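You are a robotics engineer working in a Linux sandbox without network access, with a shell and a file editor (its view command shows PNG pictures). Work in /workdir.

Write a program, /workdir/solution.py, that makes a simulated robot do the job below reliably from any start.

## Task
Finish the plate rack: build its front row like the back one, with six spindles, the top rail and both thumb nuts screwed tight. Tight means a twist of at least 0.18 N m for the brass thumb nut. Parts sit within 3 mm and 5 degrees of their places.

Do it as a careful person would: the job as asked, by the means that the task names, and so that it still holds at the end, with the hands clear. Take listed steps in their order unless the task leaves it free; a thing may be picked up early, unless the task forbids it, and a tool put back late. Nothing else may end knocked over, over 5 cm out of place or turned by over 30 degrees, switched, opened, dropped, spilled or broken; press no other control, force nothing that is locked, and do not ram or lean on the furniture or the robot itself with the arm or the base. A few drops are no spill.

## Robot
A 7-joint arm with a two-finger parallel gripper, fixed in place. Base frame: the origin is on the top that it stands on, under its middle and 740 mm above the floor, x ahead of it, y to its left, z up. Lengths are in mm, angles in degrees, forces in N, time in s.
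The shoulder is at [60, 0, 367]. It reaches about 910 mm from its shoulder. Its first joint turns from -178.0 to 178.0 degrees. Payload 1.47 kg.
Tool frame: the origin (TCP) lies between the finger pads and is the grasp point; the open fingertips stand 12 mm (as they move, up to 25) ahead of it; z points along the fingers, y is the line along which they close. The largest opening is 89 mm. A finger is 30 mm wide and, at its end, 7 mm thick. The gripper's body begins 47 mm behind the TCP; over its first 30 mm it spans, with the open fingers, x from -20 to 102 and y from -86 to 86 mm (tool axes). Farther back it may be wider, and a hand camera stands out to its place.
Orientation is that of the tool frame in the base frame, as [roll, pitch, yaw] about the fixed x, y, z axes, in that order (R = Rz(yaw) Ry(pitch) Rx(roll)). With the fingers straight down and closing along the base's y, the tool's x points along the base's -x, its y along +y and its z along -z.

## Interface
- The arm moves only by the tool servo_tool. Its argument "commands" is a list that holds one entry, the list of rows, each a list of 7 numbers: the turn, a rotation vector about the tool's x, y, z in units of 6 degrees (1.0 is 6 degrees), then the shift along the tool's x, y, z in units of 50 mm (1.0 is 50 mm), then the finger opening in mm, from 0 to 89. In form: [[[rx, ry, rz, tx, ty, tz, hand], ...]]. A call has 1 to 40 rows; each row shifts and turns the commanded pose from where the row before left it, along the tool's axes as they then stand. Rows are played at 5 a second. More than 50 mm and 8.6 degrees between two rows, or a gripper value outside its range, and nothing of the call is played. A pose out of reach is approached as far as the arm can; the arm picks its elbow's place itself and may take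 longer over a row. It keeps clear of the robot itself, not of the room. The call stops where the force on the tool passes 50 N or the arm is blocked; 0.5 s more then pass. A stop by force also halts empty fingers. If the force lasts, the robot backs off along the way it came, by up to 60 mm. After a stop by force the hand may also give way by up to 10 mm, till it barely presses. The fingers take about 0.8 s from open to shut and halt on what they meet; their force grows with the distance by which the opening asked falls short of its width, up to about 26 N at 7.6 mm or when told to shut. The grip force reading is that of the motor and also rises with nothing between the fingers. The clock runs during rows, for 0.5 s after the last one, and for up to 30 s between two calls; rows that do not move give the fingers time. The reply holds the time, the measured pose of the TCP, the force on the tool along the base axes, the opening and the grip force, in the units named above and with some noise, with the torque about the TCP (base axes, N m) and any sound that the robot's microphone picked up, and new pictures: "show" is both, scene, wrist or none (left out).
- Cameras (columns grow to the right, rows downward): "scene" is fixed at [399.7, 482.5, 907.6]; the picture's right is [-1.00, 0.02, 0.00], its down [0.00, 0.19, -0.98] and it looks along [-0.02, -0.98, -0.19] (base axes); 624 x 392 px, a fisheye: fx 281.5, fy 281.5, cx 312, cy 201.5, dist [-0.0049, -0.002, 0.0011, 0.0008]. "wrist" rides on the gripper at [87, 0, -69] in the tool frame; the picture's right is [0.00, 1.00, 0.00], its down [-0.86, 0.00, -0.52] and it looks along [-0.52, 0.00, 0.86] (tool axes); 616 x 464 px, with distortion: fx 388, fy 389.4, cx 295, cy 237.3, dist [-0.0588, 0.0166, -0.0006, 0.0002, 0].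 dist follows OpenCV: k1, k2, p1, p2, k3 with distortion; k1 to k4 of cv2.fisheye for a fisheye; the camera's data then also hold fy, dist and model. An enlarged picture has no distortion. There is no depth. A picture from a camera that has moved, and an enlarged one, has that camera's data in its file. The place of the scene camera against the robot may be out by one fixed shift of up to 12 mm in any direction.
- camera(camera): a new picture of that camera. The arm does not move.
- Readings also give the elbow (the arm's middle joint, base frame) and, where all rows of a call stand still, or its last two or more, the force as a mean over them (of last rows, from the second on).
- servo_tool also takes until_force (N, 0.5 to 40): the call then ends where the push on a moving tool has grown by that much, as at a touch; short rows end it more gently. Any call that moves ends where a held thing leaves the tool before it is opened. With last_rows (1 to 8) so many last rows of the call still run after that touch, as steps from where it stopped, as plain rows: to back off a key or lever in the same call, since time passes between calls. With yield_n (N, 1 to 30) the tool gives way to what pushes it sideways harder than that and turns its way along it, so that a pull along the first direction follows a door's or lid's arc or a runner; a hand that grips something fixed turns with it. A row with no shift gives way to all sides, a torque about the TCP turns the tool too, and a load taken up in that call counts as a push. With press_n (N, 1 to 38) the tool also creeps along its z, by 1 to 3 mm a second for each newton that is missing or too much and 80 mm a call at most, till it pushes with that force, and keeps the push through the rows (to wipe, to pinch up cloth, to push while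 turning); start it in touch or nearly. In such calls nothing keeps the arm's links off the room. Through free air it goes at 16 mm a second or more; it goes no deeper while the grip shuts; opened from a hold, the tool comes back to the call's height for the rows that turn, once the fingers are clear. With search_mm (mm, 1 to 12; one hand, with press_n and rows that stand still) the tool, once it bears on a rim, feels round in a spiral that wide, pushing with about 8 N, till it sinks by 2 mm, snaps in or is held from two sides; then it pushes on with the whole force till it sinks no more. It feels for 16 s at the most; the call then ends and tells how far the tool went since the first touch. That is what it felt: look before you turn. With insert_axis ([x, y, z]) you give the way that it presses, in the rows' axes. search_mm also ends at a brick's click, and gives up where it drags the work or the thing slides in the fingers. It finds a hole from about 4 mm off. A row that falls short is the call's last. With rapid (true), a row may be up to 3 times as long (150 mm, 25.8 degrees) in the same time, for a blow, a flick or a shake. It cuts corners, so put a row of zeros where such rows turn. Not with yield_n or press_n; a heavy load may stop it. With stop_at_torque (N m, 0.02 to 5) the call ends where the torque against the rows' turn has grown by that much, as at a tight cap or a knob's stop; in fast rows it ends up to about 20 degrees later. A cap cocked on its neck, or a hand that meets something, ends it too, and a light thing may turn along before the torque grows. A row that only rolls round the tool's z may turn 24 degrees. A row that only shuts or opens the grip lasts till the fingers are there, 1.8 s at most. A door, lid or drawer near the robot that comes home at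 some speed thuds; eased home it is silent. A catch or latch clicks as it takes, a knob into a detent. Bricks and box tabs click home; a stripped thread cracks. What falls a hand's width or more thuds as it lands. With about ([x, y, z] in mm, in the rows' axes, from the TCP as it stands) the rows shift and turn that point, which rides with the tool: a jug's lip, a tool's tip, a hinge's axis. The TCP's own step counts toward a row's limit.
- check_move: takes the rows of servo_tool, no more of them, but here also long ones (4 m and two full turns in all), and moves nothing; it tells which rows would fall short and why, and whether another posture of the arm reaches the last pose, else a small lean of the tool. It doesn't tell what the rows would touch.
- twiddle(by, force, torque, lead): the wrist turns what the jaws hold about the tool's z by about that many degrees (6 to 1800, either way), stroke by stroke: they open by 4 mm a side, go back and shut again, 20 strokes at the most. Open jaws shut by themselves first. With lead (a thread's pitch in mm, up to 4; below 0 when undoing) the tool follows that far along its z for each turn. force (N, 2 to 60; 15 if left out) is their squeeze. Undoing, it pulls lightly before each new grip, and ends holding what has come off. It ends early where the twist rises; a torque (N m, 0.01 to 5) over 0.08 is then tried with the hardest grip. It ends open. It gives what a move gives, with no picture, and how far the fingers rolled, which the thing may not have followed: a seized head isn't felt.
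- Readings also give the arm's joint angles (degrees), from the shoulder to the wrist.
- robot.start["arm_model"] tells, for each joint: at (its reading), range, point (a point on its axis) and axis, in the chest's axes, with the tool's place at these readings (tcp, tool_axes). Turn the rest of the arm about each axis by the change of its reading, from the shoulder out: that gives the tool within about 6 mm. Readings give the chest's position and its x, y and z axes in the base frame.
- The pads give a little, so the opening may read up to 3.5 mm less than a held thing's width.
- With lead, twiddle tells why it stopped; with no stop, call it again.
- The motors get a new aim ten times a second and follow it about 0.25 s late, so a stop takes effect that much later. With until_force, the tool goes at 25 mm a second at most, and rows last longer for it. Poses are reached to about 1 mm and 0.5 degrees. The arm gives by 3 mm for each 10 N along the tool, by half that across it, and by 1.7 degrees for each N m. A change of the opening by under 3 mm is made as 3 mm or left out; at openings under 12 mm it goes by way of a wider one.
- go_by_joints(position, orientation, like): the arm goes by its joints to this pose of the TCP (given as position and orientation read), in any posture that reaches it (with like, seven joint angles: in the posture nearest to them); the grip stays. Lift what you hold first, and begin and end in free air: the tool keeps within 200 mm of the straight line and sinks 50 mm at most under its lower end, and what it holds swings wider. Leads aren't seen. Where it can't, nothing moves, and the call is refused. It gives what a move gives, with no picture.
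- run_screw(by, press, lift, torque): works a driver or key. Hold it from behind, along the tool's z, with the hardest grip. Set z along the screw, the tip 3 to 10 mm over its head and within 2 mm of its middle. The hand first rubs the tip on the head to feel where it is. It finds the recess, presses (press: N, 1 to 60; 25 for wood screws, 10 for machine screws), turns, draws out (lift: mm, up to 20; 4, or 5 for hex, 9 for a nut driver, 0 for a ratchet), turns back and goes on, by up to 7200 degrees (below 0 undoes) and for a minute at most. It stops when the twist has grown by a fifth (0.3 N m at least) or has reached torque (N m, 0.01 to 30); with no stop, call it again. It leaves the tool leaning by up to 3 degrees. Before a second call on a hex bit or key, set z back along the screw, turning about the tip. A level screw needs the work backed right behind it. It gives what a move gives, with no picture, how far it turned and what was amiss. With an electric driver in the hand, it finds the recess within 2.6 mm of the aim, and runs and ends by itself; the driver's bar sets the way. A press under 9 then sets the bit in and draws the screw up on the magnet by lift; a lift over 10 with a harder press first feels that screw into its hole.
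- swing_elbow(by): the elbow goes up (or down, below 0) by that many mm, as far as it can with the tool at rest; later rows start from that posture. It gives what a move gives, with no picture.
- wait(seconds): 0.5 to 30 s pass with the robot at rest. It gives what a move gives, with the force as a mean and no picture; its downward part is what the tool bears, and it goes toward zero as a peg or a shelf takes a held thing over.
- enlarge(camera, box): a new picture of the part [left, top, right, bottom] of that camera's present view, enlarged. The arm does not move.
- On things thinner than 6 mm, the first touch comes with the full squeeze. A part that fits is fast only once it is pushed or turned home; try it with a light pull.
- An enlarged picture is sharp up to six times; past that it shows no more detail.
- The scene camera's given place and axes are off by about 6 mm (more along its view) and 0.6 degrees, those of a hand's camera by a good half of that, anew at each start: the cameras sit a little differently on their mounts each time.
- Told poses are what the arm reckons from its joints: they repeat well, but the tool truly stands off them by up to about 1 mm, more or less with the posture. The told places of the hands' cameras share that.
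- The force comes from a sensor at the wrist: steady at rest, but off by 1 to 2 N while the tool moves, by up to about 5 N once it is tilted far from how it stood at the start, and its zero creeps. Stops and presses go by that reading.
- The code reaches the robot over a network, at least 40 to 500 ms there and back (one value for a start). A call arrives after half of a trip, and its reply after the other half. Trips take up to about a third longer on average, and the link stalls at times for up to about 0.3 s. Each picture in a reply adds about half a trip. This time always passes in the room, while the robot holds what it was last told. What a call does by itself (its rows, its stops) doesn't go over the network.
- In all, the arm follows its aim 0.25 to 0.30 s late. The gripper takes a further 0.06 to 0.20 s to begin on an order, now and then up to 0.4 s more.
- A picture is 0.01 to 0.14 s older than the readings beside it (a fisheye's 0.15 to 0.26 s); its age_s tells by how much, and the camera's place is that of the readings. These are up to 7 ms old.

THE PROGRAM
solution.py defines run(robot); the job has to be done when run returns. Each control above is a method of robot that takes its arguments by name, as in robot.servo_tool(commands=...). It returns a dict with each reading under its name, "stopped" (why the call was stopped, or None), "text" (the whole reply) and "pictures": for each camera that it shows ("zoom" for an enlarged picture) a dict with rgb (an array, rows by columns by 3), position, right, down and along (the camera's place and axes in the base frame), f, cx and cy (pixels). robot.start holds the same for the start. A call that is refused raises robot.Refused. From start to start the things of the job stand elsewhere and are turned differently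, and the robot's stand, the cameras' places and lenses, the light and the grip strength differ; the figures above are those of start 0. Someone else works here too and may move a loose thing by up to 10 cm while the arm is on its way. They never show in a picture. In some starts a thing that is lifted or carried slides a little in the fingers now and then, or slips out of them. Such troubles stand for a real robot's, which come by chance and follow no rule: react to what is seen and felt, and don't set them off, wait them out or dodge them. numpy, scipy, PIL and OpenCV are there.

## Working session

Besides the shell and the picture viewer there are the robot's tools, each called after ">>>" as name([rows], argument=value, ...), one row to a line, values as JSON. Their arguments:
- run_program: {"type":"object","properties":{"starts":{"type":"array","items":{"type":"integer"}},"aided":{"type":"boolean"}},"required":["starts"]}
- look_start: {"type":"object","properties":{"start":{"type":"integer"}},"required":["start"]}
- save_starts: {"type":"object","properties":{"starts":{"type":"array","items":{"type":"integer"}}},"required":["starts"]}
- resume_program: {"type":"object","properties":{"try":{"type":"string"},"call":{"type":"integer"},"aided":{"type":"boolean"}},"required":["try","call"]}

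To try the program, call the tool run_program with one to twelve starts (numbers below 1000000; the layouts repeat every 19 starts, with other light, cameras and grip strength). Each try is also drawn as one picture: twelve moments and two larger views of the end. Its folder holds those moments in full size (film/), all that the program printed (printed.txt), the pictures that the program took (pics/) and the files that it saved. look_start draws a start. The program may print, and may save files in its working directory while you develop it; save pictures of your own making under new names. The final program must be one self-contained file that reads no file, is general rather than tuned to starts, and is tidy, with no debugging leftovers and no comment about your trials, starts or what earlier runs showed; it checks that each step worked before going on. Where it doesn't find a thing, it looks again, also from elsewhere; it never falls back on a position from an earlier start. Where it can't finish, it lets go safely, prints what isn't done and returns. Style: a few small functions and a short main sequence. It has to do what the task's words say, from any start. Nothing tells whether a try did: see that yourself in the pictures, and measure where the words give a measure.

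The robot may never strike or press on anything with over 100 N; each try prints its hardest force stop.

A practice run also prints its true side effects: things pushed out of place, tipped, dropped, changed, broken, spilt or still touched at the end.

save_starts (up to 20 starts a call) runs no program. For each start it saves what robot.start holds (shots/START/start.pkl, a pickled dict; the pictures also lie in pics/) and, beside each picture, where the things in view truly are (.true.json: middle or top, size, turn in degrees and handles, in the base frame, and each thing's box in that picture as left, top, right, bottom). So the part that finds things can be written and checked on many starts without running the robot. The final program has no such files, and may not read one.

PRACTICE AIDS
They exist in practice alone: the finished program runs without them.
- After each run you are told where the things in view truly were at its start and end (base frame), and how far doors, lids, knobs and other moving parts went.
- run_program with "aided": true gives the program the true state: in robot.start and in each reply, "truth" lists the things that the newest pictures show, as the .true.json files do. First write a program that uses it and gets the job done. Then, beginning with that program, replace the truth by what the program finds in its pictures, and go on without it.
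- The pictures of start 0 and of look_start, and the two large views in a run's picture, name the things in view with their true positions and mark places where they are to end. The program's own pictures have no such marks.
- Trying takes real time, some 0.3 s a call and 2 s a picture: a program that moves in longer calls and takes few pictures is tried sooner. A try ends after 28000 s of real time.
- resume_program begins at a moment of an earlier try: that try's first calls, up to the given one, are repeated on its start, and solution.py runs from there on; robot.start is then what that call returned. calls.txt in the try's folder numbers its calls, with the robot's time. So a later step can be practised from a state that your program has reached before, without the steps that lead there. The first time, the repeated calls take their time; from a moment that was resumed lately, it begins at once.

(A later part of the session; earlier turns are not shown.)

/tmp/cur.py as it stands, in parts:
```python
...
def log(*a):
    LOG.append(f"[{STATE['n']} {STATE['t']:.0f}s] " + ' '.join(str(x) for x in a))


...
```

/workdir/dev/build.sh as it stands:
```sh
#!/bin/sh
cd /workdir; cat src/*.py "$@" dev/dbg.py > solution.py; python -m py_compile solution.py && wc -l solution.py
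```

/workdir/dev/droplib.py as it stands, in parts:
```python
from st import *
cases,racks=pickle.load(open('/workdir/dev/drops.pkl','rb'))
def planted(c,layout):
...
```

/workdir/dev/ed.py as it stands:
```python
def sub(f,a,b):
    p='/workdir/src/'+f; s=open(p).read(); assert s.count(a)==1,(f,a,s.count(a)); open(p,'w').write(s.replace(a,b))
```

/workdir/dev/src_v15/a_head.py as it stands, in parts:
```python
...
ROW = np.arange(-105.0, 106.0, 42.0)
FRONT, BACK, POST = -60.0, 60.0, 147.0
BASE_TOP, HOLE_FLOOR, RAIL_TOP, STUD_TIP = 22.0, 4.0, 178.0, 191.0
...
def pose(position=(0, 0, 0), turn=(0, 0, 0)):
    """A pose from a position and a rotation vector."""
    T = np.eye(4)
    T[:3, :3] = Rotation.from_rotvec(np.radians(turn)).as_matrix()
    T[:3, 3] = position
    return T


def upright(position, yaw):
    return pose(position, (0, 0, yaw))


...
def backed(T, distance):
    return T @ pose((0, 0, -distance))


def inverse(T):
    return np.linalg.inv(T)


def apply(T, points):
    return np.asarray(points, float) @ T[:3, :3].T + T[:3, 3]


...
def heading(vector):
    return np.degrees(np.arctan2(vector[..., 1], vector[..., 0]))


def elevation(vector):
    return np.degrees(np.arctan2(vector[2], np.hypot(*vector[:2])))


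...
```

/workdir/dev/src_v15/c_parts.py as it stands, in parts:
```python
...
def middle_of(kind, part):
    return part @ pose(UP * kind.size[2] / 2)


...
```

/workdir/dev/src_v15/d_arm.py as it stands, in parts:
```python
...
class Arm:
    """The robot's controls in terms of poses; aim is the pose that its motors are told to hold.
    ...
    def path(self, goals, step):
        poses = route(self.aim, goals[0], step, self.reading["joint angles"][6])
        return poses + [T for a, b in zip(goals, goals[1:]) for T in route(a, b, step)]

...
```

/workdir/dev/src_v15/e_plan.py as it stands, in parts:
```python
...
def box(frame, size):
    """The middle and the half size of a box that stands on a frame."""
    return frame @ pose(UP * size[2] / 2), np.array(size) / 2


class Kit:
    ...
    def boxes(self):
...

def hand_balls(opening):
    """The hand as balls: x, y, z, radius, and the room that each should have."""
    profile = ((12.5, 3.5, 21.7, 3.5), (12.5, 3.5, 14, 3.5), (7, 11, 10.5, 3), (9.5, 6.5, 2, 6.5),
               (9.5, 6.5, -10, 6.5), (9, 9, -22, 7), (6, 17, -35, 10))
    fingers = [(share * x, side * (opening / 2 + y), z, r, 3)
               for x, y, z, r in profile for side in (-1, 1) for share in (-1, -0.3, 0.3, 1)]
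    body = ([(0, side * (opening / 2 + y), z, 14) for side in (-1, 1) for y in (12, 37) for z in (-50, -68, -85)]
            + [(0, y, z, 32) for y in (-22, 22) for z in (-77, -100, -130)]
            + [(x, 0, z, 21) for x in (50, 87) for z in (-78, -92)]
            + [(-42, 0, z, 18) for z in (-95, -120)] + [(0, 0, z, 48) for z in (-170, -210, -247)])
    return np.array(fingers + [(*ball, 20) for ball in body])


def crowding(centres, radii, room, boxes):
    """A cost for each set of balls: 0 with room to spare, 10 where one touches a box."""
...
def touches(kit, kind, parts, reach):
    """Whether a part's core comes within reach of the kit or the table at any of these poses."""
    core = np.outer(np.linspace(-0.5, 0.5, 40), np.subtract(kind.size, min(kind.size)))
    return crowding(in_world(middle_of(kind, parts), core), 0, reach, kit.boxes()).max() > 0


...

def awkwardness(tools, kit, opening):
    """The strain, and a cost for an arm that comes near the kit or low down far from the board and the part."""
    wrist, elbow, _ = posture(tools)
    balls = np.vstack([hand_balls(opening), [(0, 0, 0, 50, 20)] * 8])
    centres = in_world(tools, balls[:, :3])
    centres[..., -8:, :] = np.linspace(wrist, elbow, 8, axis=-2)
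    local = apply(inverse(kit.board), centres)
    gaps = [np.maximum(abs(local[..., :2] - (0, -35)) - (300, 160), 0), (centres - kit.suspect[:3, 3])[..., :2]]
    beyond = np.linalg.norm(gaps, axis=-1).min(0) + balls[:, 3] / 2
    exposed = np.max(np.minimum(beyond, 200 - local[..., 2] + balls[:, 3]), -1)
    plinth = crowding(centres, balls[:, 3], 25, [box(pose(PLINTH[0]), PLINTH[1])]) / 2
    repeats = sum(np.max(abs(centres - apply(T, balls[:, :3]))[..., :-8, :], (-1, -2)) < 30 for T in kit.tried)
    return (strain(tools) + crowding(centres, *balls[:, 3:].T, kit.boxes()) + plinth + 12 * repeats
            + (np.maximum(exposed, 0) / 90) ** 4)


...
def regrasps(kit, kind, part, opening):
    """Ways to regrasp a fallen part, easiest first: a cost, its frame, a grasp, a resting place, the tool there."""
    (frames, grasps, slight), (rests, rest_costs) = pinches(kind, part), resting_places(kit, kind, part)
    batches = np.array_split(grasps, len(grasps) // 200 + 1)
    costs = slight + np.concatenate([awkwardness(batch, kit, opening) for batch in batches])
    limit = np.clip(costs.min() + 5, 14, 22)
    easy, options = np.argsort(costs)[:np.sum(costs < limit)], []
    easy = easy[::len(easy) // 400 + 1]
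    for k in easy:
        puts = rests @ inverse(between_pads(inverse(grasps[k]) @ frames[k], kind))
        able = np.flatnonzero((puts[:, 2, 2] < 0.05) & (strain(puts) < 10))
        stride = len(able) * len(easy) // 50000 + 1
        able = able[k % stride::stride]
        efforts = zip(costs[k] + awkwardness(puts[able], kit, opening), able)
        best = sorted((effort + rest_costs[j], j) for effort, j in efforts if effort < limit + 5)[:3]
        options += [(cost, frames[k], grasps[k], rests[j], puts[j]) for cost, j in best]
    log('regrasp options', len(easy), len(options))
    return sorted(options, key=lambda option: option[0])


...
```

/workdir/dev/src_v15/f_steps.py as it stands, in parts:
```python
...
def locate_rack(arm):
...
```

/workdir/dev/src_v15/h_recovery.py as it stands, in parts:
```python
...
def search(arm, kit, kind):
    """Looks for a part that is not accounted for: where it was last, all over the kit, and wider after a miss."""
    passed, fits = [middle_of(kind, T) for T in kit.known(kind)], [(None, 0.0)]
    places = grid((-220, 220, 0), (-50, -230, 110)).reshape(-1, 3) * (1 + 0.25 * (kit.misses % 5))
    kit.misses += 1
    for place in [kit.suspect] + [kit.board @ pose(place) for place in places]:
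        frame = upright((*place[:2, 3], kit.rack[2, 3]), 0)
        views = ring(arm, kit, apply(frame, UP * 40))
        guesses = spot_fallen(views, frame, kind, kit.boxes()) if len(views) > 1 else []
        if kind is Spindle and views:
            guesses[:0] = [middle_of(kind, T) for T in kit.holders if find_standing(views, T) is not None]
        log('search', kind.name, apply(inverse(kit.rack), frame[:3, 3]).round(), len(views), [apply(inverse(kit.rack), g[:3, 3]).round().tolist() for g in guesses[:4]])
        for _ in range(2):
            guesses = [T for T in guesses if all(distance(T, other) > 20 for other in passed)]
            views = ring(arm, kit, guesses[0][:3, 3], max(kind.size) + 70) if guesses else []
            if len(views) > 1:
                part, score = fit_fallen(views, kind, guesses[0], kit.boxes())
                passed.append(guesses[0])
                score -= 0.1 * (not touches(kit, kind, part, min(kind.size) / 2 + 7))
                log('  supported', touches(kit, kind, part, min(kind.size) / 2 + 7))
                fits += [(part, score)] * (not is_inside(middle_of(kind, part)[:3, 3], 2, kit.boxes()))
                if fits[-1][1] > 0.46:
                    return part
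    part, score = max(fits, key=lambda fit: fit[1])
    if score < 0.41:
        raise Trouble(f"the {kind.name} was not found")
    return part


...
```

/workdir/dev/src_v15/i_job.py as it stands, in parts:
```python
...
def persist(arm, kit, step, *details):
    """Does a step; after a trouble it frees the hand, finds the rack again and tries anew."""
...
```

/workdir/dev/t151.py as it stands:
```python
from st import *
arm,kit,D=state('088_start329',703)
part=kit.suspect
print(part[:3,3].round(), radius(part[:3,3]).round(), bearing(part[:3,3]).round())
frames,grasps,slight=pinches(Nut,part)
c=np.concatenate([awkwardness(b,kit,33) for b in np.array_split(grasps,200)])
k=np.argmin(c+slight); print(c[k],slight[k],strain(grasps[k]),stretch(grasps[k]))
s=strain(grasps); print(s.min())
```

>>> run_program(starts=[347,348,349,350,351,352,353,354,355,356,357,358], aided=false)

```text
start 347: the program ran to its end; ended at 1467 s after 749 calls; force stops 0; side effects: none; picture: runs/091_start347/film.png
truly, at the start (base frame, mm): plate rack middle [401.0, -331.0, 111.0], turned 180.0 degrees; maple spindle middle [641.0, -257.0, 100.0], turned 180.0 degrees; maple spindle middle [641.0, -327.0, 100.0], turned 180.0 degrees; maple spindle middle [641.0, -397.0, 100.0], turned 180.0 degrees; maple spindle middle [161.0, -255.0, 100.0], turned 180.0 degrees; maple spindle middle [161.0, -325.0, 100.0], turned 180.0 degrees; maple spindle middle [161.0, -395.0, 100.0], turned 180.0 degrees; walnut top rail middle [401.0, -176.0, 33.0], turned 180.0 degrees; brass thumb nut middle [641.0, -182.0, 22.0], turned 180.0 degrees; brass thumb nut middle [161.0, -180.0, 22.0], turned 180.0 degrees; plate rack kit board middle [401.0, -296.0, 19.0], turned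 180.0 degrees
truly, at the end (base frame, mm): plate rack middle [400.0, -330.0, 111.0], turned -180.0 degrees; maple spindle middle [463.0, -270.0, 104.0], turned 166.0 degrees; maple spindle middle [421.0, -270.0, 104.0], turned 165.0 degrees; maple spindle middle [505.0, -270.0, 104.0], turned 165.0 degrees; maple spindle middle [337.0, -271.0, 104.0], turned -150.0 degrees; maple spindle middle [379.0, -270.0, 104.0], turned -150.0 degrees; maple spindle middle [295.0, -270.0, 104.0], turned -150.0 degrees; walnut top rail middle [400.0, -271.0, 183.0], turned -180.0 degrees; brass thumb nut middle [547.0, -270.0, 200.0], turned 162.0 degrees; brass thumb nut middle [253.0, -271.0, 200.0], turned 38.0 degrees; plate rack kit board middle [401.0, -296.0, 19.0], turned 180.0 degrees
Trouble: the fingers are empty.
Trouble: the fingers are empty.
Trouble: the fingers are empty.
The front row is built and both thumb nuts are tight.

start 348: the program ran to its end; ended at 875 s after 446 calls; force stops 0; side effects: none; picture: runs/091_start348/film.png
truly, at the start (base frame, mm): plate rack middle [350.0, 406.0, 111.0], turned -90.0 degrees; maple spindle middle [277.0, 646.0, 100.0], turned -90.0 degrees; maple spindle middle [347.0, 646.0, 100.0], turned -90.0 degrees; maple spindle middle [417.0, 646.0, 100.0], turned -90.0 degrees; maple spindle middle [274.0, 166.0, 100.0], turned -90.0 degrees; maple spindle middle [344.0, 166.0, 100.0], turned -90.0 degrees; maple spindle middle [414.0, 166.0, 100.0], turned -90.0 degrees; walnut top rail middle [195.0, 407.0, 33.0], turned -90.0 degrees; brass thumb nut middle [202.0, 647.0, 22.0], turned -90.0 degrees; brass thumb nut middle [199.0, 167.0, 22.0], turned -90.0 degrees; plate rack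 kit board middle [315.0, 406.0, 19.0], turned -90.0 degrees
truly, at the end (base frame, mm): plate rack middle [350.0, 406.0, 111.0], turned -90.0 degrees; maple spindle middle [290.0, 469.0, 104.0], turned -121.0 degrees; maple spindle middle [290.0, 427.0, 104.0], turned -120.0 degrees; maple spindle middle [291.0, 511.0, 104.0], turned -105.0 degrees; maple spindle middle [289.0, 343.0, 104.0], turned -91.0 degrees; maple spindle middle [290.0, 385.0, 104.0], turned -76.0 degrees; maple spindle middle [289.0, 301.0, 104.0], turned -76.0 degrees; walnut top rail middle [290.0, 407.0, 183.0], turned -90.0 degrees; brass thumb nut middle [291.0, 553.0, 200.0], turned -109.0 degrees; brass thumb nut middle [289.0, 259.0, 200.0], turned -61.0 degrees; plate rack kit board middle [315.0, 406.0, 19.0], turned -90.0 degrees
The front row is built and both thumb nuts are tight.

start 349: the program ran to its end; ended at 981 s after 455 calls; force stops 0; side effects: none; picture: runs/091_start349/film.png
truly, at the start (base frame, mm): plate rack middle [360.0, 366.0, 111.0], turned -87.0 degrees; maple spindle middle [273.0, 601.0, 100.0], turned -87.0 degrees; maple spindle middle [342.0, 605.0, 100.0], turned -87.0 degrees; maple spindle middle [412.0, 609.0, 100.0], turned -87.0 degrees; maple spindle middle [297.0, 122.0, 100.0], turned -87.0 degrees; maple spindle middle [367.0, 126.0, 100.0], turned -87.0 degrees; maple spindle middle [437.0, 129.0, 100.0], turned -87.0 degrees; walnut top rail middle [205.0, 358.0, 33.0], turned -87.0 degrees; brass thumb nut middle [198.0, 598.0, 22.0], turned -87.0 degrees; brass thumb nut middle [222.0, 118.0, 22.0], turned -87.0 degrees; plate rack kit board middle [325.0, 364.0, 19.0], turned -87.0 degrees
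truly, at the end (base frame, mm): plate rack middle [359.0, 365.0, 111.0], turned -87.0 degrees; maple spindle middle [296.0, 425.0, 104.0], turned -118.0 degrees; maple spindle middle [298.0, 383.0, 104.0], turned -101.0 degrees; maple spindle middle [294.0, 467.0, 104.0], turned -102.0 degrees; maple spindle middle [302.0, 300.0, 104.0], turned -73.0 degrees; maple spindle middle [300.0, 341.0, 104.0], turned -57.0 degrees; maple spindle middle [305.0, 258.0, 104.0], turned -56.0 degrees; walnut top rail middle [300.0, 362.0, 183.0], turned -87.0 degrees; brass thumb nut middle [292.0, 509.0, 200.0], turned -104.0 degrees; brass thumb nut middle [307.0, 216.0, 200.0], turned -75.0 degrees; plate rack kit board middle [325.0, 364.0, 19.0], turned -87.0 degrees
The front row is built and both thumb nuts are tight.

start 350: the program ran to its end; ended at 914 s after 484 calls; force stops 0; side effects: none; picture: runs/091_start350/film.png
truly, at the start (base frame, mm): plate rack middle [350.0, 112.0, 111.0], turned -89.0 degrees; maple spindle middle [272.0, 351.0, 100.0], turned -89.0 degrees; maple spindle middle [342.0, 352.0, 100.0], turned -89.0 degrees; maple spindle middle [412.0, 353.0, 100.0], turned -89.0 degrees; maple spindle middle [279.0, -129.0, 100.0], turned -89.0 degrees; maple spindle middle [349.0, -128.0, 100.0], turned -89.0 degrees; maple spindle middle [419.0, -127.0, 100.0], turned -89.0 degrees; walnut top rail middle [195.0, 109.0, 33.0], turned -89.0 degrees; brass thumb nut middle [182.0, 330.0, 22.0], turned -5.0 degrees; brass thumb nut middle [204.0, -131.0, 22.0], turned -89.0 degrees; plate rack kit board middle [315.0, 111.0, 19.0], turned -89.0 degrees
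truly, at the end (base frame, mm): plate rack middle [350.0, 111.0, 111.0], turned -89.0 degrees; maple spindle middle [289.0, 173.0, 104.0], turned -119.0 degrees; maple spindle middle [290.0, 131.0, 104.0], turned -104.0 degrees; maple spindle middle [289.0, 215.0, 104.0], turned -89.0 degrees; maple spindle middle [291.0, 47.0, 104.0], turned -29.0 degrees; maple spindle middle [290.0, 89.0, 104.0], turned -11.0 degrees; maple spindle middle [292.0, 5.0, 104.0], turned -30.0 degrees; walnut top rail middle [290.0, 110.0, 183.0], turned -89.0 degrees; brass thumb nut middle [288.0, 257.0, 200.0], turned -40.0 degrees; brass thumb nut middle [292.0, -37.0, 200.0], turned -62.0 degrees; plate rack kit board middle [315.0, 111.0, 19.0], turned -89.0 degrees
Trouble: the spindle does not sit in its place.
The front row is built and both thumb nuts are tight.

start 351: the program ran to its end; ended at 1036 s after 465 calls; force stops 0; side effects: none; picture: runs/091_start351/film.png
truly, at the start (base frame, mm): plate rack middle [430.0, -377.0, 111.0], turned -177.0 degrees; maple spindle middle [666.0, -291.0, 100.0], turned -177.0 degrees; maple spindle middle [670.0, -361.0, 100.0], turned -177.0 degrees; maple spindle middle [673.0, -431.0, 100.0], turned -177.0 degrees; maple spindle middle [187.0, -313.0, 100.0], turned -177.0 degrees; maple spindle middle [190.0, -383.0, 100.0], turned -177.0 degrees; maple spindle middle [193.0, -452.0, 100.0], turned -177.0 degrees; walnut top rail middle [423.0, -222.0, 33.0], turned -177.0 degrees; brass thumb nut middle [660.0, -202.0, 22.0], turned 35.0 degrees; brass thumb nut middle [183.0, -238.0, 22.0], turned -177.0 degrees
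truly, at the end (base frame, mm): plate rack middle [430.0, -376.0, 111.0], turned -177.0 degrees; maple spindle middle [490.0, -314.0, 104.0], turned 168.0 degrees; maple spindle middle [448.0, -315.0, 104.0], turned 153.0 degrees; maple spindle middle [532.0, -312.0, 104.0], turned 79.0 degrees; maple spindle middle [364.0, -319.0, 104.0], turned -163.0 degrees; maple spindle middle [406.0, -317.0, 104.0], turned -148.0 degrees; maple spindle middle [322.0, -321.0, 104.0], turned -147.0 degrees; walnut top rail middle [428.0, -316.0, 183.0], turned -178.0 degrees; brass thumb nut middle [574.0, -310.0, 200.0], turned 14.0 degrees; brass thumb nut middle [280.0, -323.0, 200.0], turned -153.0 degrees; plate rack kit board middle [428.0, -342.0, 19.0], turned -177.0 degrees
The front row is built and both thumb nuts are tight.

start 352: the program ran to its end; ended at 7437 s after 4363 calls; force stops 0; side effects: none; picture: runs/091_start352/film.png
truly, at the start (base frame, mm): plate rack middle [338.0, 428.0, 111.0], turned -87.0 degrees; maple spindle middle [251.0, 664.0, 100.0], turned -87.0 degrees; maple spindle middle [321.0, 667.0, 100.0], turned -87.0 degrees; maple spindle middle [391.0, 670.0, 100.0], turned -87.0 degrees; maple spindle middle [274.0, 184.0, 100.0], turned -87.0 degrees; maple spindle middle [344.0, 188.0, 100.0], turned -87.0 degrees; maple spindle middle [414.0, 191.0, 100.0], turned -87.0 degrees; walnut top rail middle [183.0, 420.0, 33.0], turned -87.0 degrees; brass thumb nut middle [186.0, 665.0, 22.0], turned -60.0 degrees; brass thumb nut middle [200.0, 181.0, 22.0], turned -87.0 degrees; plate rack kit board middle [303.0, 426.0, 19.0], turned -87.0 degrees
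truly, at the end (base frame, mm): plate rack middle [338.0, 427.0, 111.0], turned -87.0 degrees; maple spindle middle [283.0, 319.0, 104.0], turned -143.0 degrees; maple spindle middle [277.0, 445.0, 104.0], turned -117.0 degrees; maple spindle middle [273.0, 528.0, 104.0], turned -111.0 degrees; maple spindle middle [279.0, 403.0, 104.0], turned -87.0 degrees; maple spindle middle [275.0, 487.0, 104.0], turned -72.0 degrees; maple spindle middle [281.0, 361.0, 104.0], turned -73.0 degrees; walnut top rail middle [278.0, 424.0, 183.0], turned -87.0 degrees; brass thumb nut middle [271.0, 570.0, 200.0], turned -77.0 degrees; brass thumb nut middle [285.0, 277.0, 200.0], turned -75.0 degrees; plate rack kit board middle [303.0, 426.0, 19.0], turned -87.0 degrees
Trouble: the fingers are empty.
Trouble: the hand did not get down to the spindle.
Trouble: the spindle is not where it was.
Trouble: the hand did not get down to the spindle.
Trouble: the hand did not get down to the spindle.
Trouble: the hand did not get down to the spindle.
Trouble: the hand did not get down to the spindle.
Trouble: the hand did not get down to the spindle.
Trouble: the hand did not get down to the spindle.
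Trouble: the hand did not get down to the spindle.
Trouble: the hand did not get down to the spindle.
Trouble: the fingers are empty.
The front row is built and both thumb nuts are tight.

start 353: the program ran to its end; ended at 895 s after 459 calls; force stops 0; side effects: none; picture: runs/091_start353/film.png
truly, at the start (base frame, mm): plate rack middle [427.0, -369.0, 111.0], turned 178.0 degrees; maple spindle middle [664.0, -275.0, 100.0], turned -178.0 degrees; maple spindle middle [667.0, -345.0, 100.0], turned -178.0 degrees; maple spindle middle [669.0, -415.0, 100.0], turned -178.0 degrees; maple spindle middle [184.0, -291.0, 100.0], turned -178.0 degrees; maple spindle middle [187.0, -361.0, 100.0], turned -178.0 degrees; maple spindle middle [189.0, -431.0, 100.0], turned -178.0 degrees; walnut top rail middle [422.0, -203.0, 33.0], turned -178.0 degrees; brass thumb nut middle [662.0, -200.0, 22.0], turned -178.0 degrees; brass thumb nut middle [182.0, -216.0, 22.0], turned -178.0 degrees; plate rack kit board middle [426.0, -323.0, 19.0], turned -178.0 degrees
truly, at the end (base frame, mm): plate rack middle [427.0, -369.0, 111.0], turned 178.0 degrees; maple spindle middle [534.0, -312.0, 104.0], turned 164.0 degrees; maple spindle middle [492.0, -311.0, 104.0], turned 164.0 degrees; maple spindle middle [450.0, -309.0, 104.0], turned 149.0 degrees; maple spindle middle [366.0, -307.0, 104.0], turned -167.0 degrees; maple spindle middle [408.0, -308.0, 104.0], turned -151.0 degrees; maple spindle middle [324.0, -305.0, 104.0], turned -152.0 degrees; walnut top rail middle [429.0, -309.0, 183.0], turned 178.0 degrees; brass thumb nut middle [576.0, -314.0, 200.0], turned 167.0 degrees; brass thumb nut middle [282.0, -304.0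, 200.0], turned -152.0 degrees; plate rack kit board middle [426.0, -323.0, 19.0], turned -178.0 degrees
The front row is built and both thumb nuts are tight.

start 354: the program ran to its end; ended at 948 s after 521 calls; force stops 0; side effects: none; picture: runs/091_start354/film.png
truly, at the start (base frame, mm): plate rack middle [582.0, 87.0, 231.0], turned 87.0 degrees; maple spindle middle [644.0, -157.0, 220.0], turned 87.0 degrees; maple spindle middle [574.0, -153.0, 220.0], turned 87.0 degrees; maple spindle middle [504.0, -149.0, 220.0], turned 87.0 degrees; maple spindle middle [669.0, 323.0, 220.0], turned 87.0 degrees; maple spindle middle [599.0, 326.0, 220.0], turned 87.0 degrees; maple spindle middle [529.0, 330.0, 220.0], turned 87.0 degrees; walnut top rail middle [737.0, 79.0, 153.0], turned 87.0 degrees; brass thumb nut middle [710.0, -177.0, 142.0], turned 154.0 degrees; brass thumb nut middle [744.0, 319.0, 142.0], turned 87.0 degrees
truly, at the end (base frame, mm): plate rack middle [582.0, 86.0, 231.0], turned 87.0 degrees; maple spindle middle [638.0, 20.0, 224.0], turned 131.0 degrees; maple spindle middle [640.0, 62.0, 224.0], turned 131.0 degrees; maple spindle middle [635.0, -22.0, 224.0], turned 99.0 degrees; maple spindle middle [645.0, 145.0, 224.0], turned 86.0 degrees; maple spindle middle [643.0, 104.0, 224.0], turned 85.0 degrees; maple spindle middle [648.0, 187.0, 224.0], turned 72.0 degrees; walnut top rail middle [641.0, 82.0, 303.0], turned 87.0 degrees; brass thumb nut middle [633.0, -64.0, 320.0], turned 151.0 degrees; brass thumb nut middle [650.0, 229.0, 320.0], turned 97.0 degrees; plate rack kit board middle [617.0, 85.0, 139.0], turned 87.0 degrees
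Trouble: the fingers are empty.
The front row is built and both thumb nuts are tight.

start 355: the program ran to its end; ended at 951 s after 460 calls; force stops 0; side effects: none; picture: runs/091_start355/film.png
truly, at the start (base frame, mm): plate rack middle [589.0, 2.0, 111.0], turned -134.0 degrees; maple spindle middle [701.0, 227.0, 100.0], turned -134.0 degrees; maple spindle middle [751.0, 179.0, 100.0], turned -134.0 degrees; maple spindle middle [802.0, 130.0, 100.0], turned -134.0 degrees; maple spindle middle [369.0, -120.0, 100.0], turned -134.0 degrees; maple spindle middle [419.0, -168.0, 100.0], turned -134.0 degrees; maple spindle middle [470.0, -217.0, 100.0], turned -134.0 degrees; walnut top rail middle [477.0, 109.0, 33.0], turned -134.0 degrees; brass thumb nut middle [629.0, 288.0, 22.0], turned 123.0 degrees; brass thumb nut middle [315.0, -68.0, 22.0], turned -134.0 degrees
truly, at the end (base frame, mm): plate rack middle [589.0, 2.0, 111.0], turned -134.0 degrees; maple spindle middle [589.0, 89.0, 104.0], turned -148.0 degrees; maple spindle middle [560.0, 58.0, 104.0], turned -164.0 degrees; maple spindle middle [618.0, 119.0, 104.0], turned 121.0 degrees; maple spindle middle [502.0, -2.0, 104.0], turned -119.0 degrees; maple spindle middle [531.0, 28.0, 104.0], turned -103.0 degrees; maple spindle middle [473.0, -32.0, 104.0], turned -103.0 degrees; walnut top rail middle [546.0, 44.0, 183.0], turned -134.0 degrees; brass thumb nut middle [647.0, 149.0, 200.0], turned 105.0 degrees; brass thumb nut middle [444.0, -63.0, 200.0], turned -107.0 degrees; plate rack kit board middle [564.0, 26.0, 19.0], turned -134.0 degrees
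The front row is built and both thumb nuts are tight.

start 356: the program ran to its end; ended at 993 s after 489 calls; force stops 0; side effects: none; picture: runs/091_start356/film.png
truly, at the start (base frame, mm): plate rack middle [467.0, -317.0, 111.0], turned -179.0 degrees; maple spindle middle [707.0, -240.0, 100.0], turned -179.0 degrees; maple spindle middle [707.0, -310.0, 100.0], turned -179.0 degrees; maple spindle middle [708.0, -379.0, 100.0], turned -179.0 degrees; walnut top rail middle [466.0, -162.0, 33.0], turned -179.0 degrees; brass thumb nut middle [724.0, -155.0, 22.0], turned -76.0 degrees; brass thumb nut middle [226.0, -170.0, 22.0], turned -179.0 degrees; plate rack kit board middle [467.0, -282.0, 19.0], turned -179.0 degrees
truly, at the end (base frame, mm): plate rack middle [467.0, -317.0, 111.0], turned -179.0 degrees; maple spindle middle [529.0, -256.0, 104.0], turned 150.0 degrees; maple spindle middle [487.0, -257.0, 104.0], turned 153.0 degrees; maple spindle middle [572.0, -256.0, 104.0], turned 153.0 degrees; maple spindle middle [403.0, -258.0, 104.0], turned -165.0 degrees; maple spindle middle [445.0, -257.0, 104.0], turned -164.0 degrees; maple spindle middle [361.0, -259.0, 104.0], turned -165.0 degrees; walnut top rail middle [467.0, -257.0, 183.0], turned -179.0 degrees; brass thumb nut middle [613.0, -255.0, 200.0], turned -96.0 degrees; brass thumb nut middle [319.0, -259.0, 200.0], turned -157.0 degrees; plate rack kit board middle [467.0, -282.0, 19.0], turned -179.0 degrees
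Trouble: the spindle does not sit in its place.
The front row is built and both thumb nuts are tight.

start 357: the program ran to its end; ended at 911 s after 476 calls; force stops 0; side effects: none; picture: runs/091_start357/film.png
truly, at the start (base frame, mm): plate rack middle [585.0, 88.0, 231.0], turned 87.0 degrees; maple spindle middle [646.0, -156.0, 220.0], turned 87.0 degrees; maple spindle middle [576.0, -152.0, 220.0], turned 87.0 degrees; maple spindle middle [506.0, -148.0, 220.0], turned 87.0 degrees; maple spindle middle [674.0, 323.0, 220.0], turned 87.0 degrees; maple spindle middle [604.0, 327.0, 220.0], turned 87.0 degrees; maple spindle middle [534.0, 331.0, 220.0], turned 87.0 degrees; walnut top rail middle [740.0, 79.0, 153.0], turned 87.0 degrees; brass thumb nut middle [749.0, 319.0, 142.0], turned 87.0 degrees; plate rack kit board middle [620.0, 86.0, 139.0], turned 87.0 degrees
truly, at the end (base frame, mm): plate rack middle [585.0, 88.0, 231.0], turned 86.0 degrees; maple spindle middle [641.0, 22.0, 224.0], turned 131.0 degrees; maple spindle middle [644.0, 63.0, 224.0], turned 131.0 degrees; maple spindle middle [638.0, -20.0, 224.0], turned 71.0 degrees; maple spindle middle [649.0, 147.0, 224.0], turned 86.0 degrees; maple spindle middle [646.0, 105.0, 224.0], turned 86.0 degrees; maple spindle middle [651.0, 189.0, 224.0], turned 71.0 degrees; walnut top rail middle [645.0, 85.0, 303.0], turned 86.0 degrees; brass thumb nut middle [636.0, -63.0, 320.0], turned 94.0 degrees; brass thumb nut middle [654.0, 231.0, 320.0], turned 94.0 degrees; plate rack kit board middle [620.0, 86.0, 139.0], turned 87.0 degrees
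Trouble: the spindle does not sit in its place.
The front row is built and both thumb nuts are tight.

start 358: the program ran to its end; ended at 1327 s after 612 calls; force stops 0; side effects: none; picture: runs/091_start358/film.png
truly, at the start (base frame, mm): plate rack middle [550.0, 68.0, 111.0], turned -135.0 degrees; maple spindle middle [665.0, 292.0, 100.0], turned -135.0 degrees; maple spindle middle [714.0, 243.0, 100.0], turned -135.0 degrees; maple spindle middle [764.0, 194.0, 100.0], turned -135.0 degrees; maple spindle middle [328.0, -50.0, 100.0], turned -135.0 degrees; maple spindle middle [378.0, -99.0, 100.0], turned -135.0 degrees; maple spindle middle [427.0, -148.0, 100.0], turned -135.0 degrees; walnut top rail middle [439.0, 177.0, 33.0], turned -135.0 degrees; brass thumb nut middle [611.0, 345.0, 22.0], turned -135.0 degrees; brass thumb nut middle [274.0, 3.0, 22.0], turned -135.0 degrees; plate rack kit board middle [525.0, 93.0, 19.0], turned -135.0 degrees
truly, at the end (base frame, mm): plate rack middle [548.0, 68.0, 111.0], turned -134.0 degrees; maple spindle middle [549.0, 155.0, 104.0], turned -164.0 degrees; maple spindle middle [520.0, 125.0, 104.0], turned -165.0 degrees; maple spindle middle [579.0, 185.0, 104.0], turned -149.0 degrees; maple spindle middle [461.0, 65.0, 104.0], turned -120.0 degrees; maple spindle middle [491.0, 95.0, 104.0], turned -120.0 degrees; maple spindle middle [432.0, 35.0, 104.0], turned -120.0 degrees; walnut top rail middle [505.0, 110.0, 183.0], turned -135.0 degrees; brass thumb nut middle [609.0, 215.0, 200.0], turned 58.0 degrees; brass thumb nut middle [402.0, 5.0, 200.0], turned -108.0 degrees; plate rack kit board middle [525.0, 93.0, 19.0], turned -135.0 degrees
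Trouble: the fingers are empty.
The front row is built and both thumb nuts are tight.
```

View /workdir/runs/091_start352/film.png

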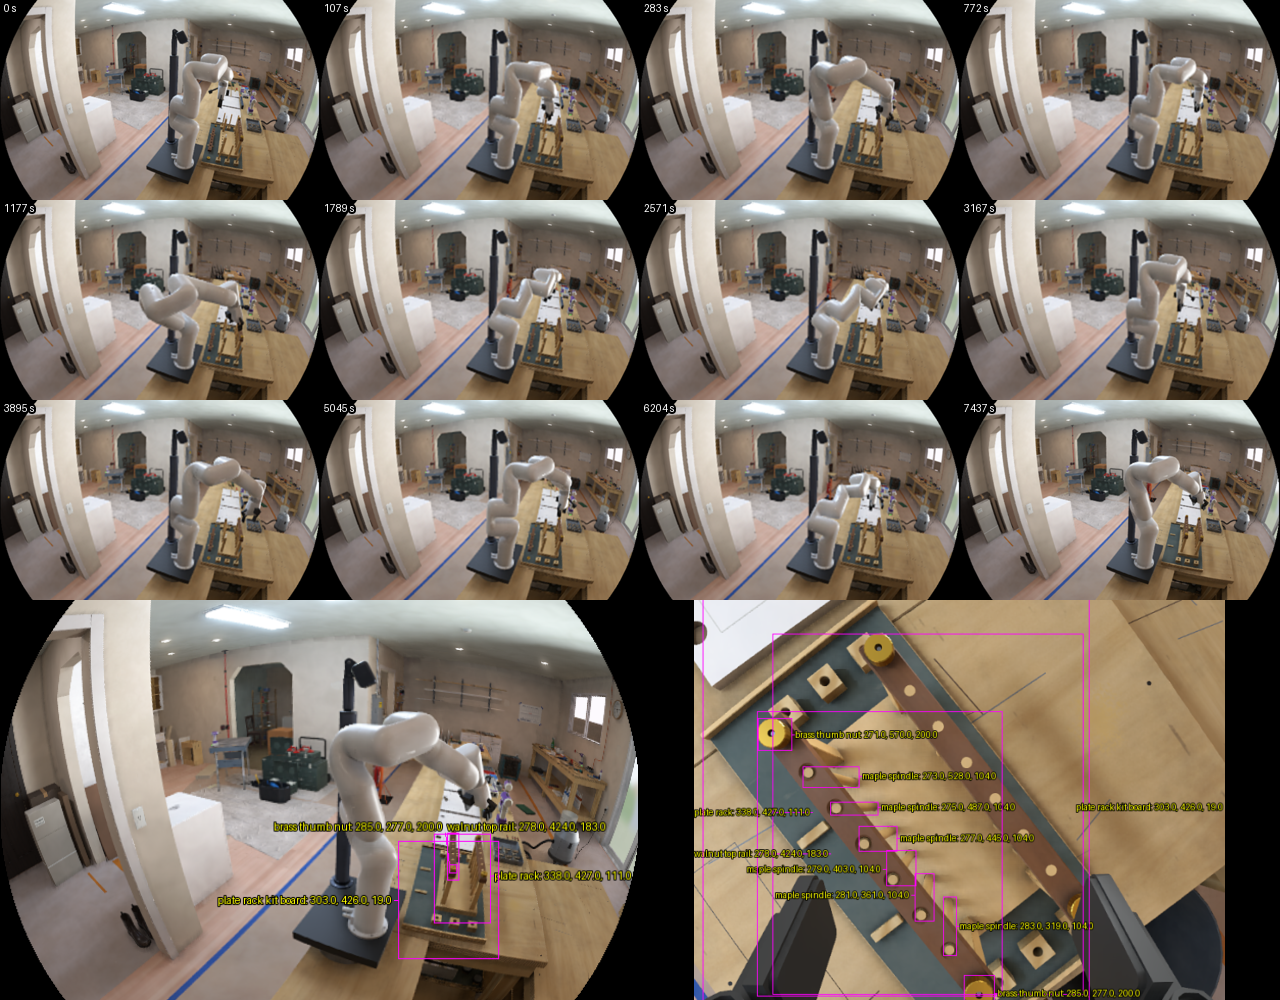

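```bash
cd /workdir; ls runs/091_start352/pics/*.png | wc -l; awk '{c[$4]++} END {for (k in c) print k, c[k]}' runs/091_start352/calls.txt; grep twiddle runs/091_start352/calls.txt | head -3; ls runs/091_start352/pics | grep png | sed 's/_/ /' | sort -n | awk '{printf "%s%s ", $1, substr($2,1,1)}' | cut -c1-2500; cat dev/mont.py | head -30
```

```text
1200
camera 462
twiddle 8
check_move 1222
swing_elbow 480
servo_tool 1455
enlarge 736
4286 7079.4 s twiddle
4288 7147.6 s twiddle
4294 7170.3 s twiddle
000s 000w 004w 008w 010w 013w 015w 018w 021w 023w 025w 028w 030w 032w 035w 037w 039w 042w 044w 046w 059w 064z 066z 069z 071z 073z 076z 078z 080z 083z 084z 085z 092z 104w 114z 116z 118z 128w 132z 135z 140z 144z 149w 152w 157w 161w 165z 168z 172z 176z 180w 184w 188w 191w 195z 199z 202z 207z 210z 214z 218z 222z 227w 231w 234w 238w 241z 245z 248z 251z 255z 259z 263z 267z 272w 276w 280w 285w 288z 291z 295z 299z 303z 307z 312z 316z 319w 322w 326w 330w 333z 336z 339z 343z 346w 350w 353w 356w 360w 363w 366w 369w 374z 378z 382z 386z 391w 394w 397w 401w 404z 409z 412z 416z 419z 423z 427z 430z 434w 438w 442w 446w 451z 455z 459z 463z 466w 470w 474w 478w 481z 484z 487z 491z 495z 498z 501z 505z 522w 525z 528z 531z 534z 541w 548w 551z 554z 557z 560z 567w 572z 575z 577z 579z 581z 583z 585z 587z 589z 591z 593z 594z 595z 601z 610w 614w 618w 621w 624z 628z 631z 634z 637z 641z 644z 648z 652w 656w 659w 662w 665z 669z 673z 676z 679z 683z 686z 690z 694w 698w 702w 705w 708w 712w 716w 720w 724z 728z 732z 736z 741z 745z 749z 753z 757w 760w 764w 768w 771z 774z 779z 783z 786z 790z 793z 796z 799w 803w 806w 809w 813z 817z 820z 823z 826w 829w 832w 836w 840z 844z 847z 850z 854w 857w 860w 864w 867z 871z 874z 878z 881z 885z 888z 893z 897w 901w 905w 909w 913z 917z 920z 923z 926w 929w 932w 937w 940z 944z 947z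 950z 953z 957z 960z 963z 983w 986z 989z 992z 996z 999w 1003w 1006w 1009w 1012z 1016z 1019z 1022z 1032w 1040z 1042z 1044z 1046z 1048z 1050z 1052z 1054z 1055z 1056z 1064z 1072w 1075w 1078w 1082w 1085z 1088z 1091z 1095z 1098z 1102z 1105z 1109z 1112w 1115w 1118w 1122w 1125z 1129z 1132z 1135z 1139w 1143w 1147w 1150w 1154z 1158z 1161z 1164z 1167z 1171z 1175z 1178z 1182w 1186w 1190w 1194w 1198z 1202z 1206z 1210z 1213z 1217z 1220z 1223z 1226w 1229w 1232w 1236w 1239z 1243z 1246z 1249z 1252z 1256z 1260z 1263z 1266w 1270w 1273w 1276w 1279z 1283z 1286z 1289z 1292w 1295w 1298w 1302w 1306z 1310z 1314z 1318z 1323w 1326w 1329w 1333w 1336z 1340z 1343z 1347z 1350z 1354z 1357z 1360z 1364w 1368w 1372w 1376w 1380z 1384z 1389z 1393z 1397w 1401w 1405w 1409w 1412z 1416z 1419z 1422z 1441w 1444z 1448z 1452z 1457z 1460w 1464w 1467w 1470w 1473z 1477z 1480z 1483z 1486w 1489w 1492w 1496w 1499z 1503z 1506z 1510z 1514z 1518z 1522z 1525z 1530w 1534w 1537w 1540w 1543z 1547z 1550z 1553z 1556w 1559w 1562w 1566w 1569z 1572z 1575z 1579z 1582z 1586z 1589z 1592z 1595w 1598w 1601w 1606w 1609w 1613w 1616w 1619w 1622w 1626w 1630w 1633w 1637z 1641z 1645z 1648z 1652z 1656z 1660z 1664z 1668w 1671w 1674w 1678w 1681z 1686z 1689z 1693
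import sys
from PIL import Image
out=sys.argv[1]; cols=int(sys.argv[2]); sc=float(sys.argv[3]); fs=sys.argv[4:]
W,H=int(616*sc),int(464*sc)
M=Image.new('RGB',(W*cols,H*((len(fs)+cols-1)//cols)))
for i,f in enumerate(fs):
    im=Image.open(f).convert('RGB'); k=min(W/im.width,H/im.height)
    M.paste(im.resize((int(im.width*k),int(im.height*k)),Image.LANCZOS),((i%cols)*W,(i//cols)*H))
M.save(out)
```

```bash
cd /workdir; P=runs/091_start352/pics; python dev/mont.py /tmp/m1.png 4 0.6 $P/104_wrist.png $P/114_zoom.png $P/128_wrist.png $P/132_zoom.png $P/149_wrist.png $P/152_wrist.png $P/157_wrist.png $P/161_wrist.png $P/165_zoom.png $P/172_zoom.png $P/180_wrist.png $P/188_wrist.png $P/195_zoom.png $P/210_zoom.png $P/227_wrist.png $P/234_wrist.png
```

```text
(no output)
```

View /tmp/m1.png

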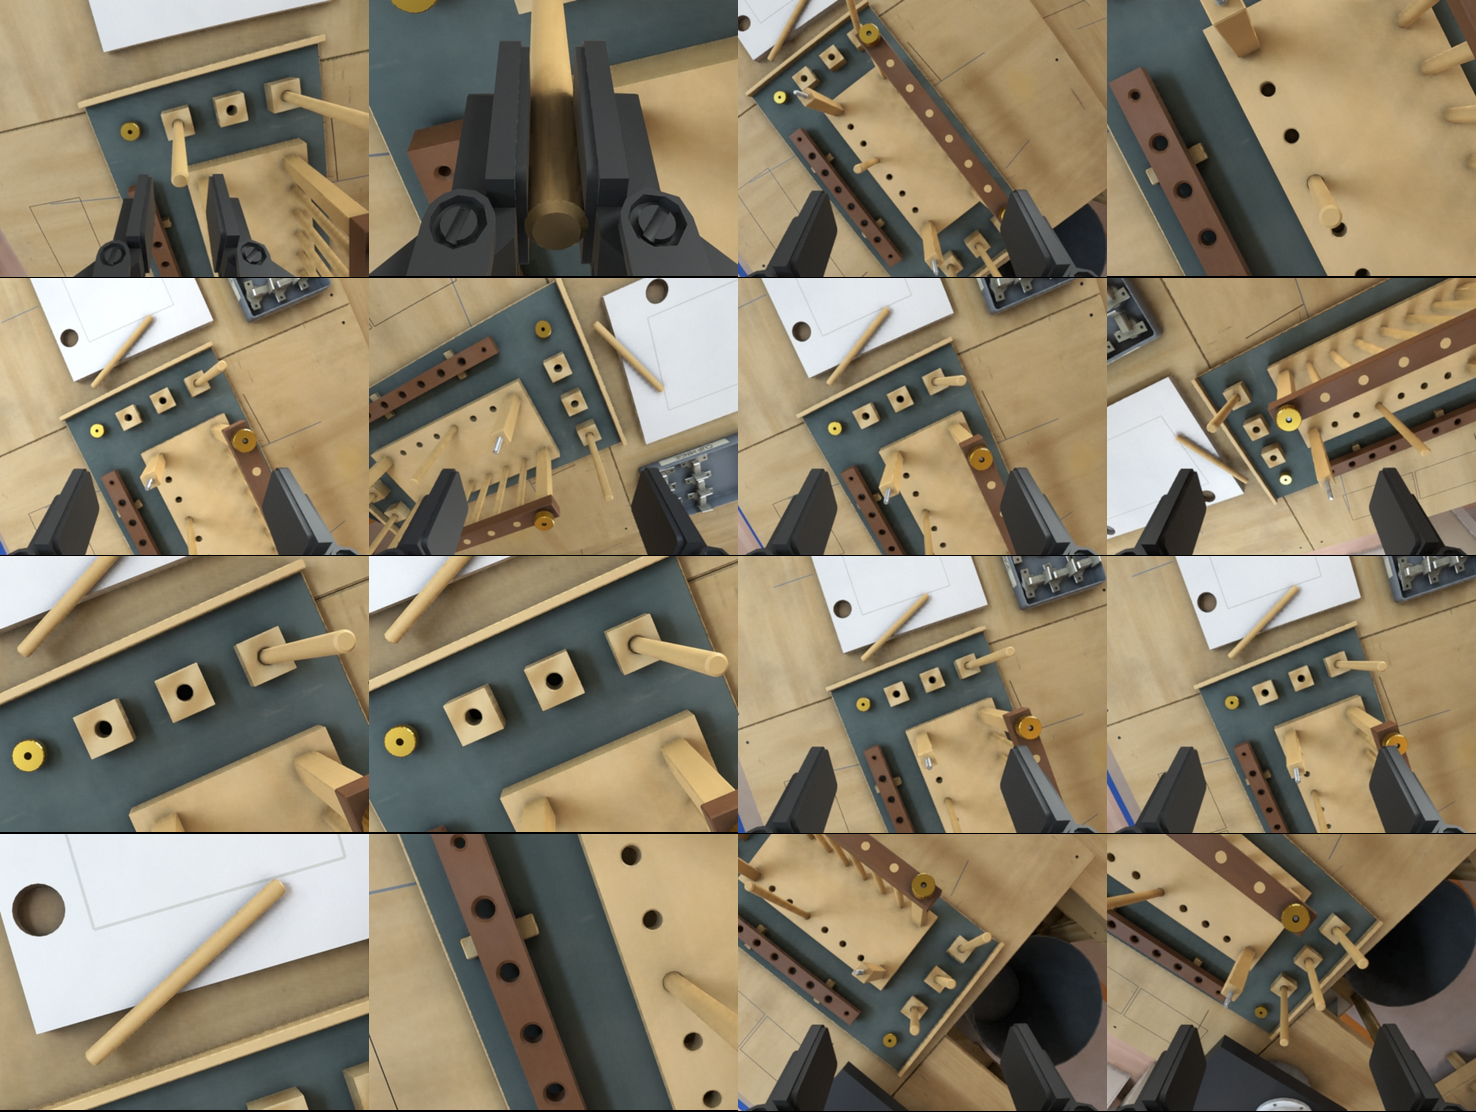

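```bash
cd /workdir/dev; python - <<'EOF'
import sys; sys.path.insert(0,'/workdir/dev')
from ed import *
sub('e_plan.py', '''def hand_balls(opening):
''', '''def beside_board(kit, points):
    """How far points lie outside the board, seen from above."""
    places = apply(inverse(kit.board), points)[..., :2]
    return np.linalg.norm(np.maximum(abs(places - (0, -35)) - (300, 160), 0), axis=-1)


def footing(kit, kind, part):
    """For a part that lies beside the board: a box right under it, for whatever it may rest on there."""
    middle, axis = middle_of(kind, part)[:3, 3], part[:3, np.argmax(kind.size)]
    frame = upright(middle, heading(axis)) @ pose(turn=(0, -elevation(axis) * (kind is not Nut), 0))
    return [box(backed(frame, min(kind.size) / 2 + 40), (400, 300, 40))] if beside_board(kit, middle) else []


def hand_balls(opening):
''')
sub('e_plan.py', "def awkwardness(tools, kit, opening):", "def awkwardness(tools, kit, opening, others=()):")
sub('e_plan.py', """    local = apply(inverse(kit.board), centres)
    gaps = [np.maximum(abs(local[..., :2] - (0, -35)) - (300, 160), 0), (centres - kit.suspect[:3, 3])[..., :2]]
    beyond = np.linalg.norm(gaps, axis=-1).min(0) + balls[:, 3] / 2
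    exposed = np.max(np.minimum(beyond, 200 - local[..., 2] + balls[:, 3]), -1)
""", """    beyond = np.minimum(beside_board(kit, centres), np.linalg.norm((centres - kit.suspect[:3, 3])[..., :2], axis=-1))
    exposed = np.max(np.minimum(beyond + balls[:, 3] / 2, kit.board[2, 3] + 200 - centres[..., 2] + balls[:, 3]), -1)
""")
sub('e_plan.py', "crowding(centres, *balls[:, 3:].T, kit.boxes()) + plinth + 12 * repeats", "crowding(centres, *balls[:, 3:].T, [*kit.boxes(), *others]) + plinth + 12 * repeats")
sub('e_plan.py', """    batches = np.array_split(grasps, len(grasps) // 200 + 1)
    costs = slight + np.concatenate([awkwardness(batch, kit, opening) for batch in batches])
""", """    batches, under = np.array_split(grasps, len(grasps) // 200 + 1), footing(kit, kind, part)
    costs = slight + np.concatenate([awkwardness(batch, kit, opening, under) for batch in batches])
""")
sub('h_recovery.py', """                score -= 0.1 * (not touches(kit, kind, part, min(kind.size) / 2 + 7))
                log('  supported', touches(kit, kind, part, min(kind.size) / 2 + 7))
""", """                allowed_gap = 40 if footing(kit, kind, part) else 7
                score -= 0.1 * (not touches(kit, kind, part, min(kind.size) / 2 + allowed_gap))
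                log('  supported', allowed_gap, round(score, 2), apply(inverse(kit.rack), middle_of(kind, part)[:3, 3]))
""")
EOF
OMP_NUM_THREADS=1 python t151.py; cd ..; sed -n '98,122p' runs/091_start352/calls.txt | tr '\n' '|'; ls runs/091_start352/pics | grep -E '^1[0-3].*png' | tr '\n' ' '
```

```text
[-73. 620.  16.] 634.0 102.0
2.812301279635508 1.7777777778621853 0.000453289189234589 (np.float64(565.6051024593415), array(557.8))
3.089354676403483e-05
98 124.4 s enlarge|99 126.3 s servo_tool|100 126.4 s enlarge|101 127.9 s servo_tool|102 129.3 s servo_tool|103 129.6 s check_move|104 129.7 s check_move|105 129.8 s check_move|106 129.8 s check_move|107 131.6 s servo_tool|108 134.1 s servo_tool|109 134.2 s camera|110 134.8 s check_move|111 136.4 s servo_tool|112 136.5 s enlarge|113 136.6 s check_move|114 140.7 s servo_tool|115 140.7 s enlarge|116 140.9 s check_move|117 144.3 s servo_tool|118 145.2 s swing_elbow|119 145.3 s enlarge|120 145.4 s check_move|121 148.8 s servo_tool|122 149.7 s swing_elbow|1003_wrist.png 1006_wrist.png 1009_wrist.png 1012_zoom.png 1016_zoom.png 1019_zoom.png 1022_zoom.png 1032_wrist.png 1040_zoom.png 1042_zoom.png 1044_zoom.png 1046_zoom.png 1048_zoom.png 104_wrist.png 1050_zoom.png 1052_zoom.png 1054_zoom.png 1055_zoom.png 1056_zoom.png 1064_zoom.png 1072_wrist.png 1075_wrist.png 1078_wrist.png 1082_wrist.png 1085_zoom.png 1088_zoom.png 1091_zoom.png 1095_zoom.png 1098_zoom.png 1102_zoom.png 1105_zoom.png 1109_zoom.png 1112_wrist.png 1115_wrist.png 1118_wrist.png 1122_wrist.png 1125_zoom.png 1129_zoom.png 1132_zoom.png 1135_zoom.png 1139_wrist.png 1143_wrist.png 1147_wrist.png 114_zoom.png 1150_wrist.png 1154_zoom.png 1158_zoom.png 1161_zoom.png 1164_zoom.png 1167_zoom.png 116_zoom.png 1171_zoom.png 1175_zoom.png 1178_zoom.png 1182_wrist.png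 1186_wrist.png 118_zoom.png 1190_wrist.png 1194_wrist.png 1198_zoom.png 1202_zoom.png 1206_zoom.png 1210_zoom.png 1213_zoom.png 1217_zoom.png 1220_zoom.png 1223_zoom.png 1226_wrist.png 1229_wrist.png 1232_wrist.png 1236_wrist.png 1239_zoom.png 1243_zoom.png 1246_zoom.png 1249_zoom.png 1252_zoom.png 1256_zoom.png 1260_zoom.png 1263_zoom.png 1266_wrist.png 1270_wrist.png 1273_wrist.png 1276_wrist.png 1279_zoom.png 1283_zoom.png 1286_zoom.png 1289_zoom.png 128_wrist.png 1292_wrist.png 1295_wrist.png 1298_wrist.png 1302_wrist.png 1306_zoom.png 1310_zoom.png 1314_zoom.png 1318_zoom.png 1323_wrist.png 1326_wrist.png 1329_wrist.png 132_zoom.png 1333_wrist.png 1336_zoom.png 1340_zoom.png 1343_zoom.png 1347_zoom.png 1350_zoom.png 1354_zoom.png 1357_zoom.png 135_zoom.png 1360_zoom.png 1364_wrist.png 1368_wrist.png 1372_wrist.png 1376_wrist.png 1380_zoom.png 1384_zoom.png 1389_zoom.png 1393_zoom.png 1397_wrist.png 
```

```bash
cd /workdir; cat > dev/_resume.py <<'EOF'


def run(robot):
    arm = Arm(robot)
    kit = locate_rack(arm)
    persist(arm, kit, take_stock)
    kit.fitted.append((Spindle, pose((ROW[2], FRONT, HOLE_FLOOR))))
    kit.suspect = kit.rack @ pose((-200, -60, 0))
    global ATTEMPTS
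    ATTEMPTS = 2
    persist(arm, kit, fit_spindle, ROW[1])
    persist(arm, kit, rise)
EOF
sh dev/build.sh dev/_resume.py
```

```text
2003 solution.py
```

>>> resume_program(try="091_start352", call=109, aided=true)

```text
start 352: the program ran to its end; ended at 345 s after 134 calls; force stops 0; side effects: none; picture: runs/092_start352/film.png
truly, at the start (base frame, mm): plate rack middle [338.0, 428.0, 111.0], turned -87.0 degrees; maple spindle middle [251.0, 664.0, 100.0], turned -87.0 degrees; maple spindle middle [321.0, 667.0, 100.0], turned -87.0 degrees; maple spindle middle [391.0, 670.0, 100.0], turned -87.0 degrees; maple spindle middle [274.0, 184.0, 100.0], turned -87.0 degrees; maple spindle middle [344.0, 188.0, 100.0], turned -87.0 degrees; maple spindle middle [414.0, 191.0, 100.0], turned -87.0 degrees; walnut top rail middle [183.0, 420.0, 33.0], turned -87.0 degrees; brass thumb nut middle [186.0, 665.0, 22.0], turned -60.0 degrees; brass thumb nut middle [200.0, 181.0, 22.0], turned -87.0 degrees; plate rack kit board middle [303.0, 426.0, 19.0], turned -87.0 degrees
truly, at the end (base frame, mm): plate rack middle [338.0, 428.0, 111.0], turned -87.0 degrees; maple spindle middle [275.0, 487.0, 104.0], turned -69.0 degrees; maple spindle middle [277.0, 446.0, 104.0], turned -117.0 degrees; maple spindle middle [274.0, 184.0, 100.0], turned -87.0 degrees; maple spindle middle [344.0, 188.0, 100.0], turned -87.0 degrees; maple spindle middle [414.0, 191.0, 100.0], turned -87.0 degrees; walnut top rail middle [183.0, 420.0, 33.0], turned -87.0 degrees; brass thumb nut middle [186.0, 665.0, 22.0], turned -60.0 degrees; plate rack kit board middle [303.0, 426.0, 19.0], turned -87.0 degrees
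end 134 345.3
```

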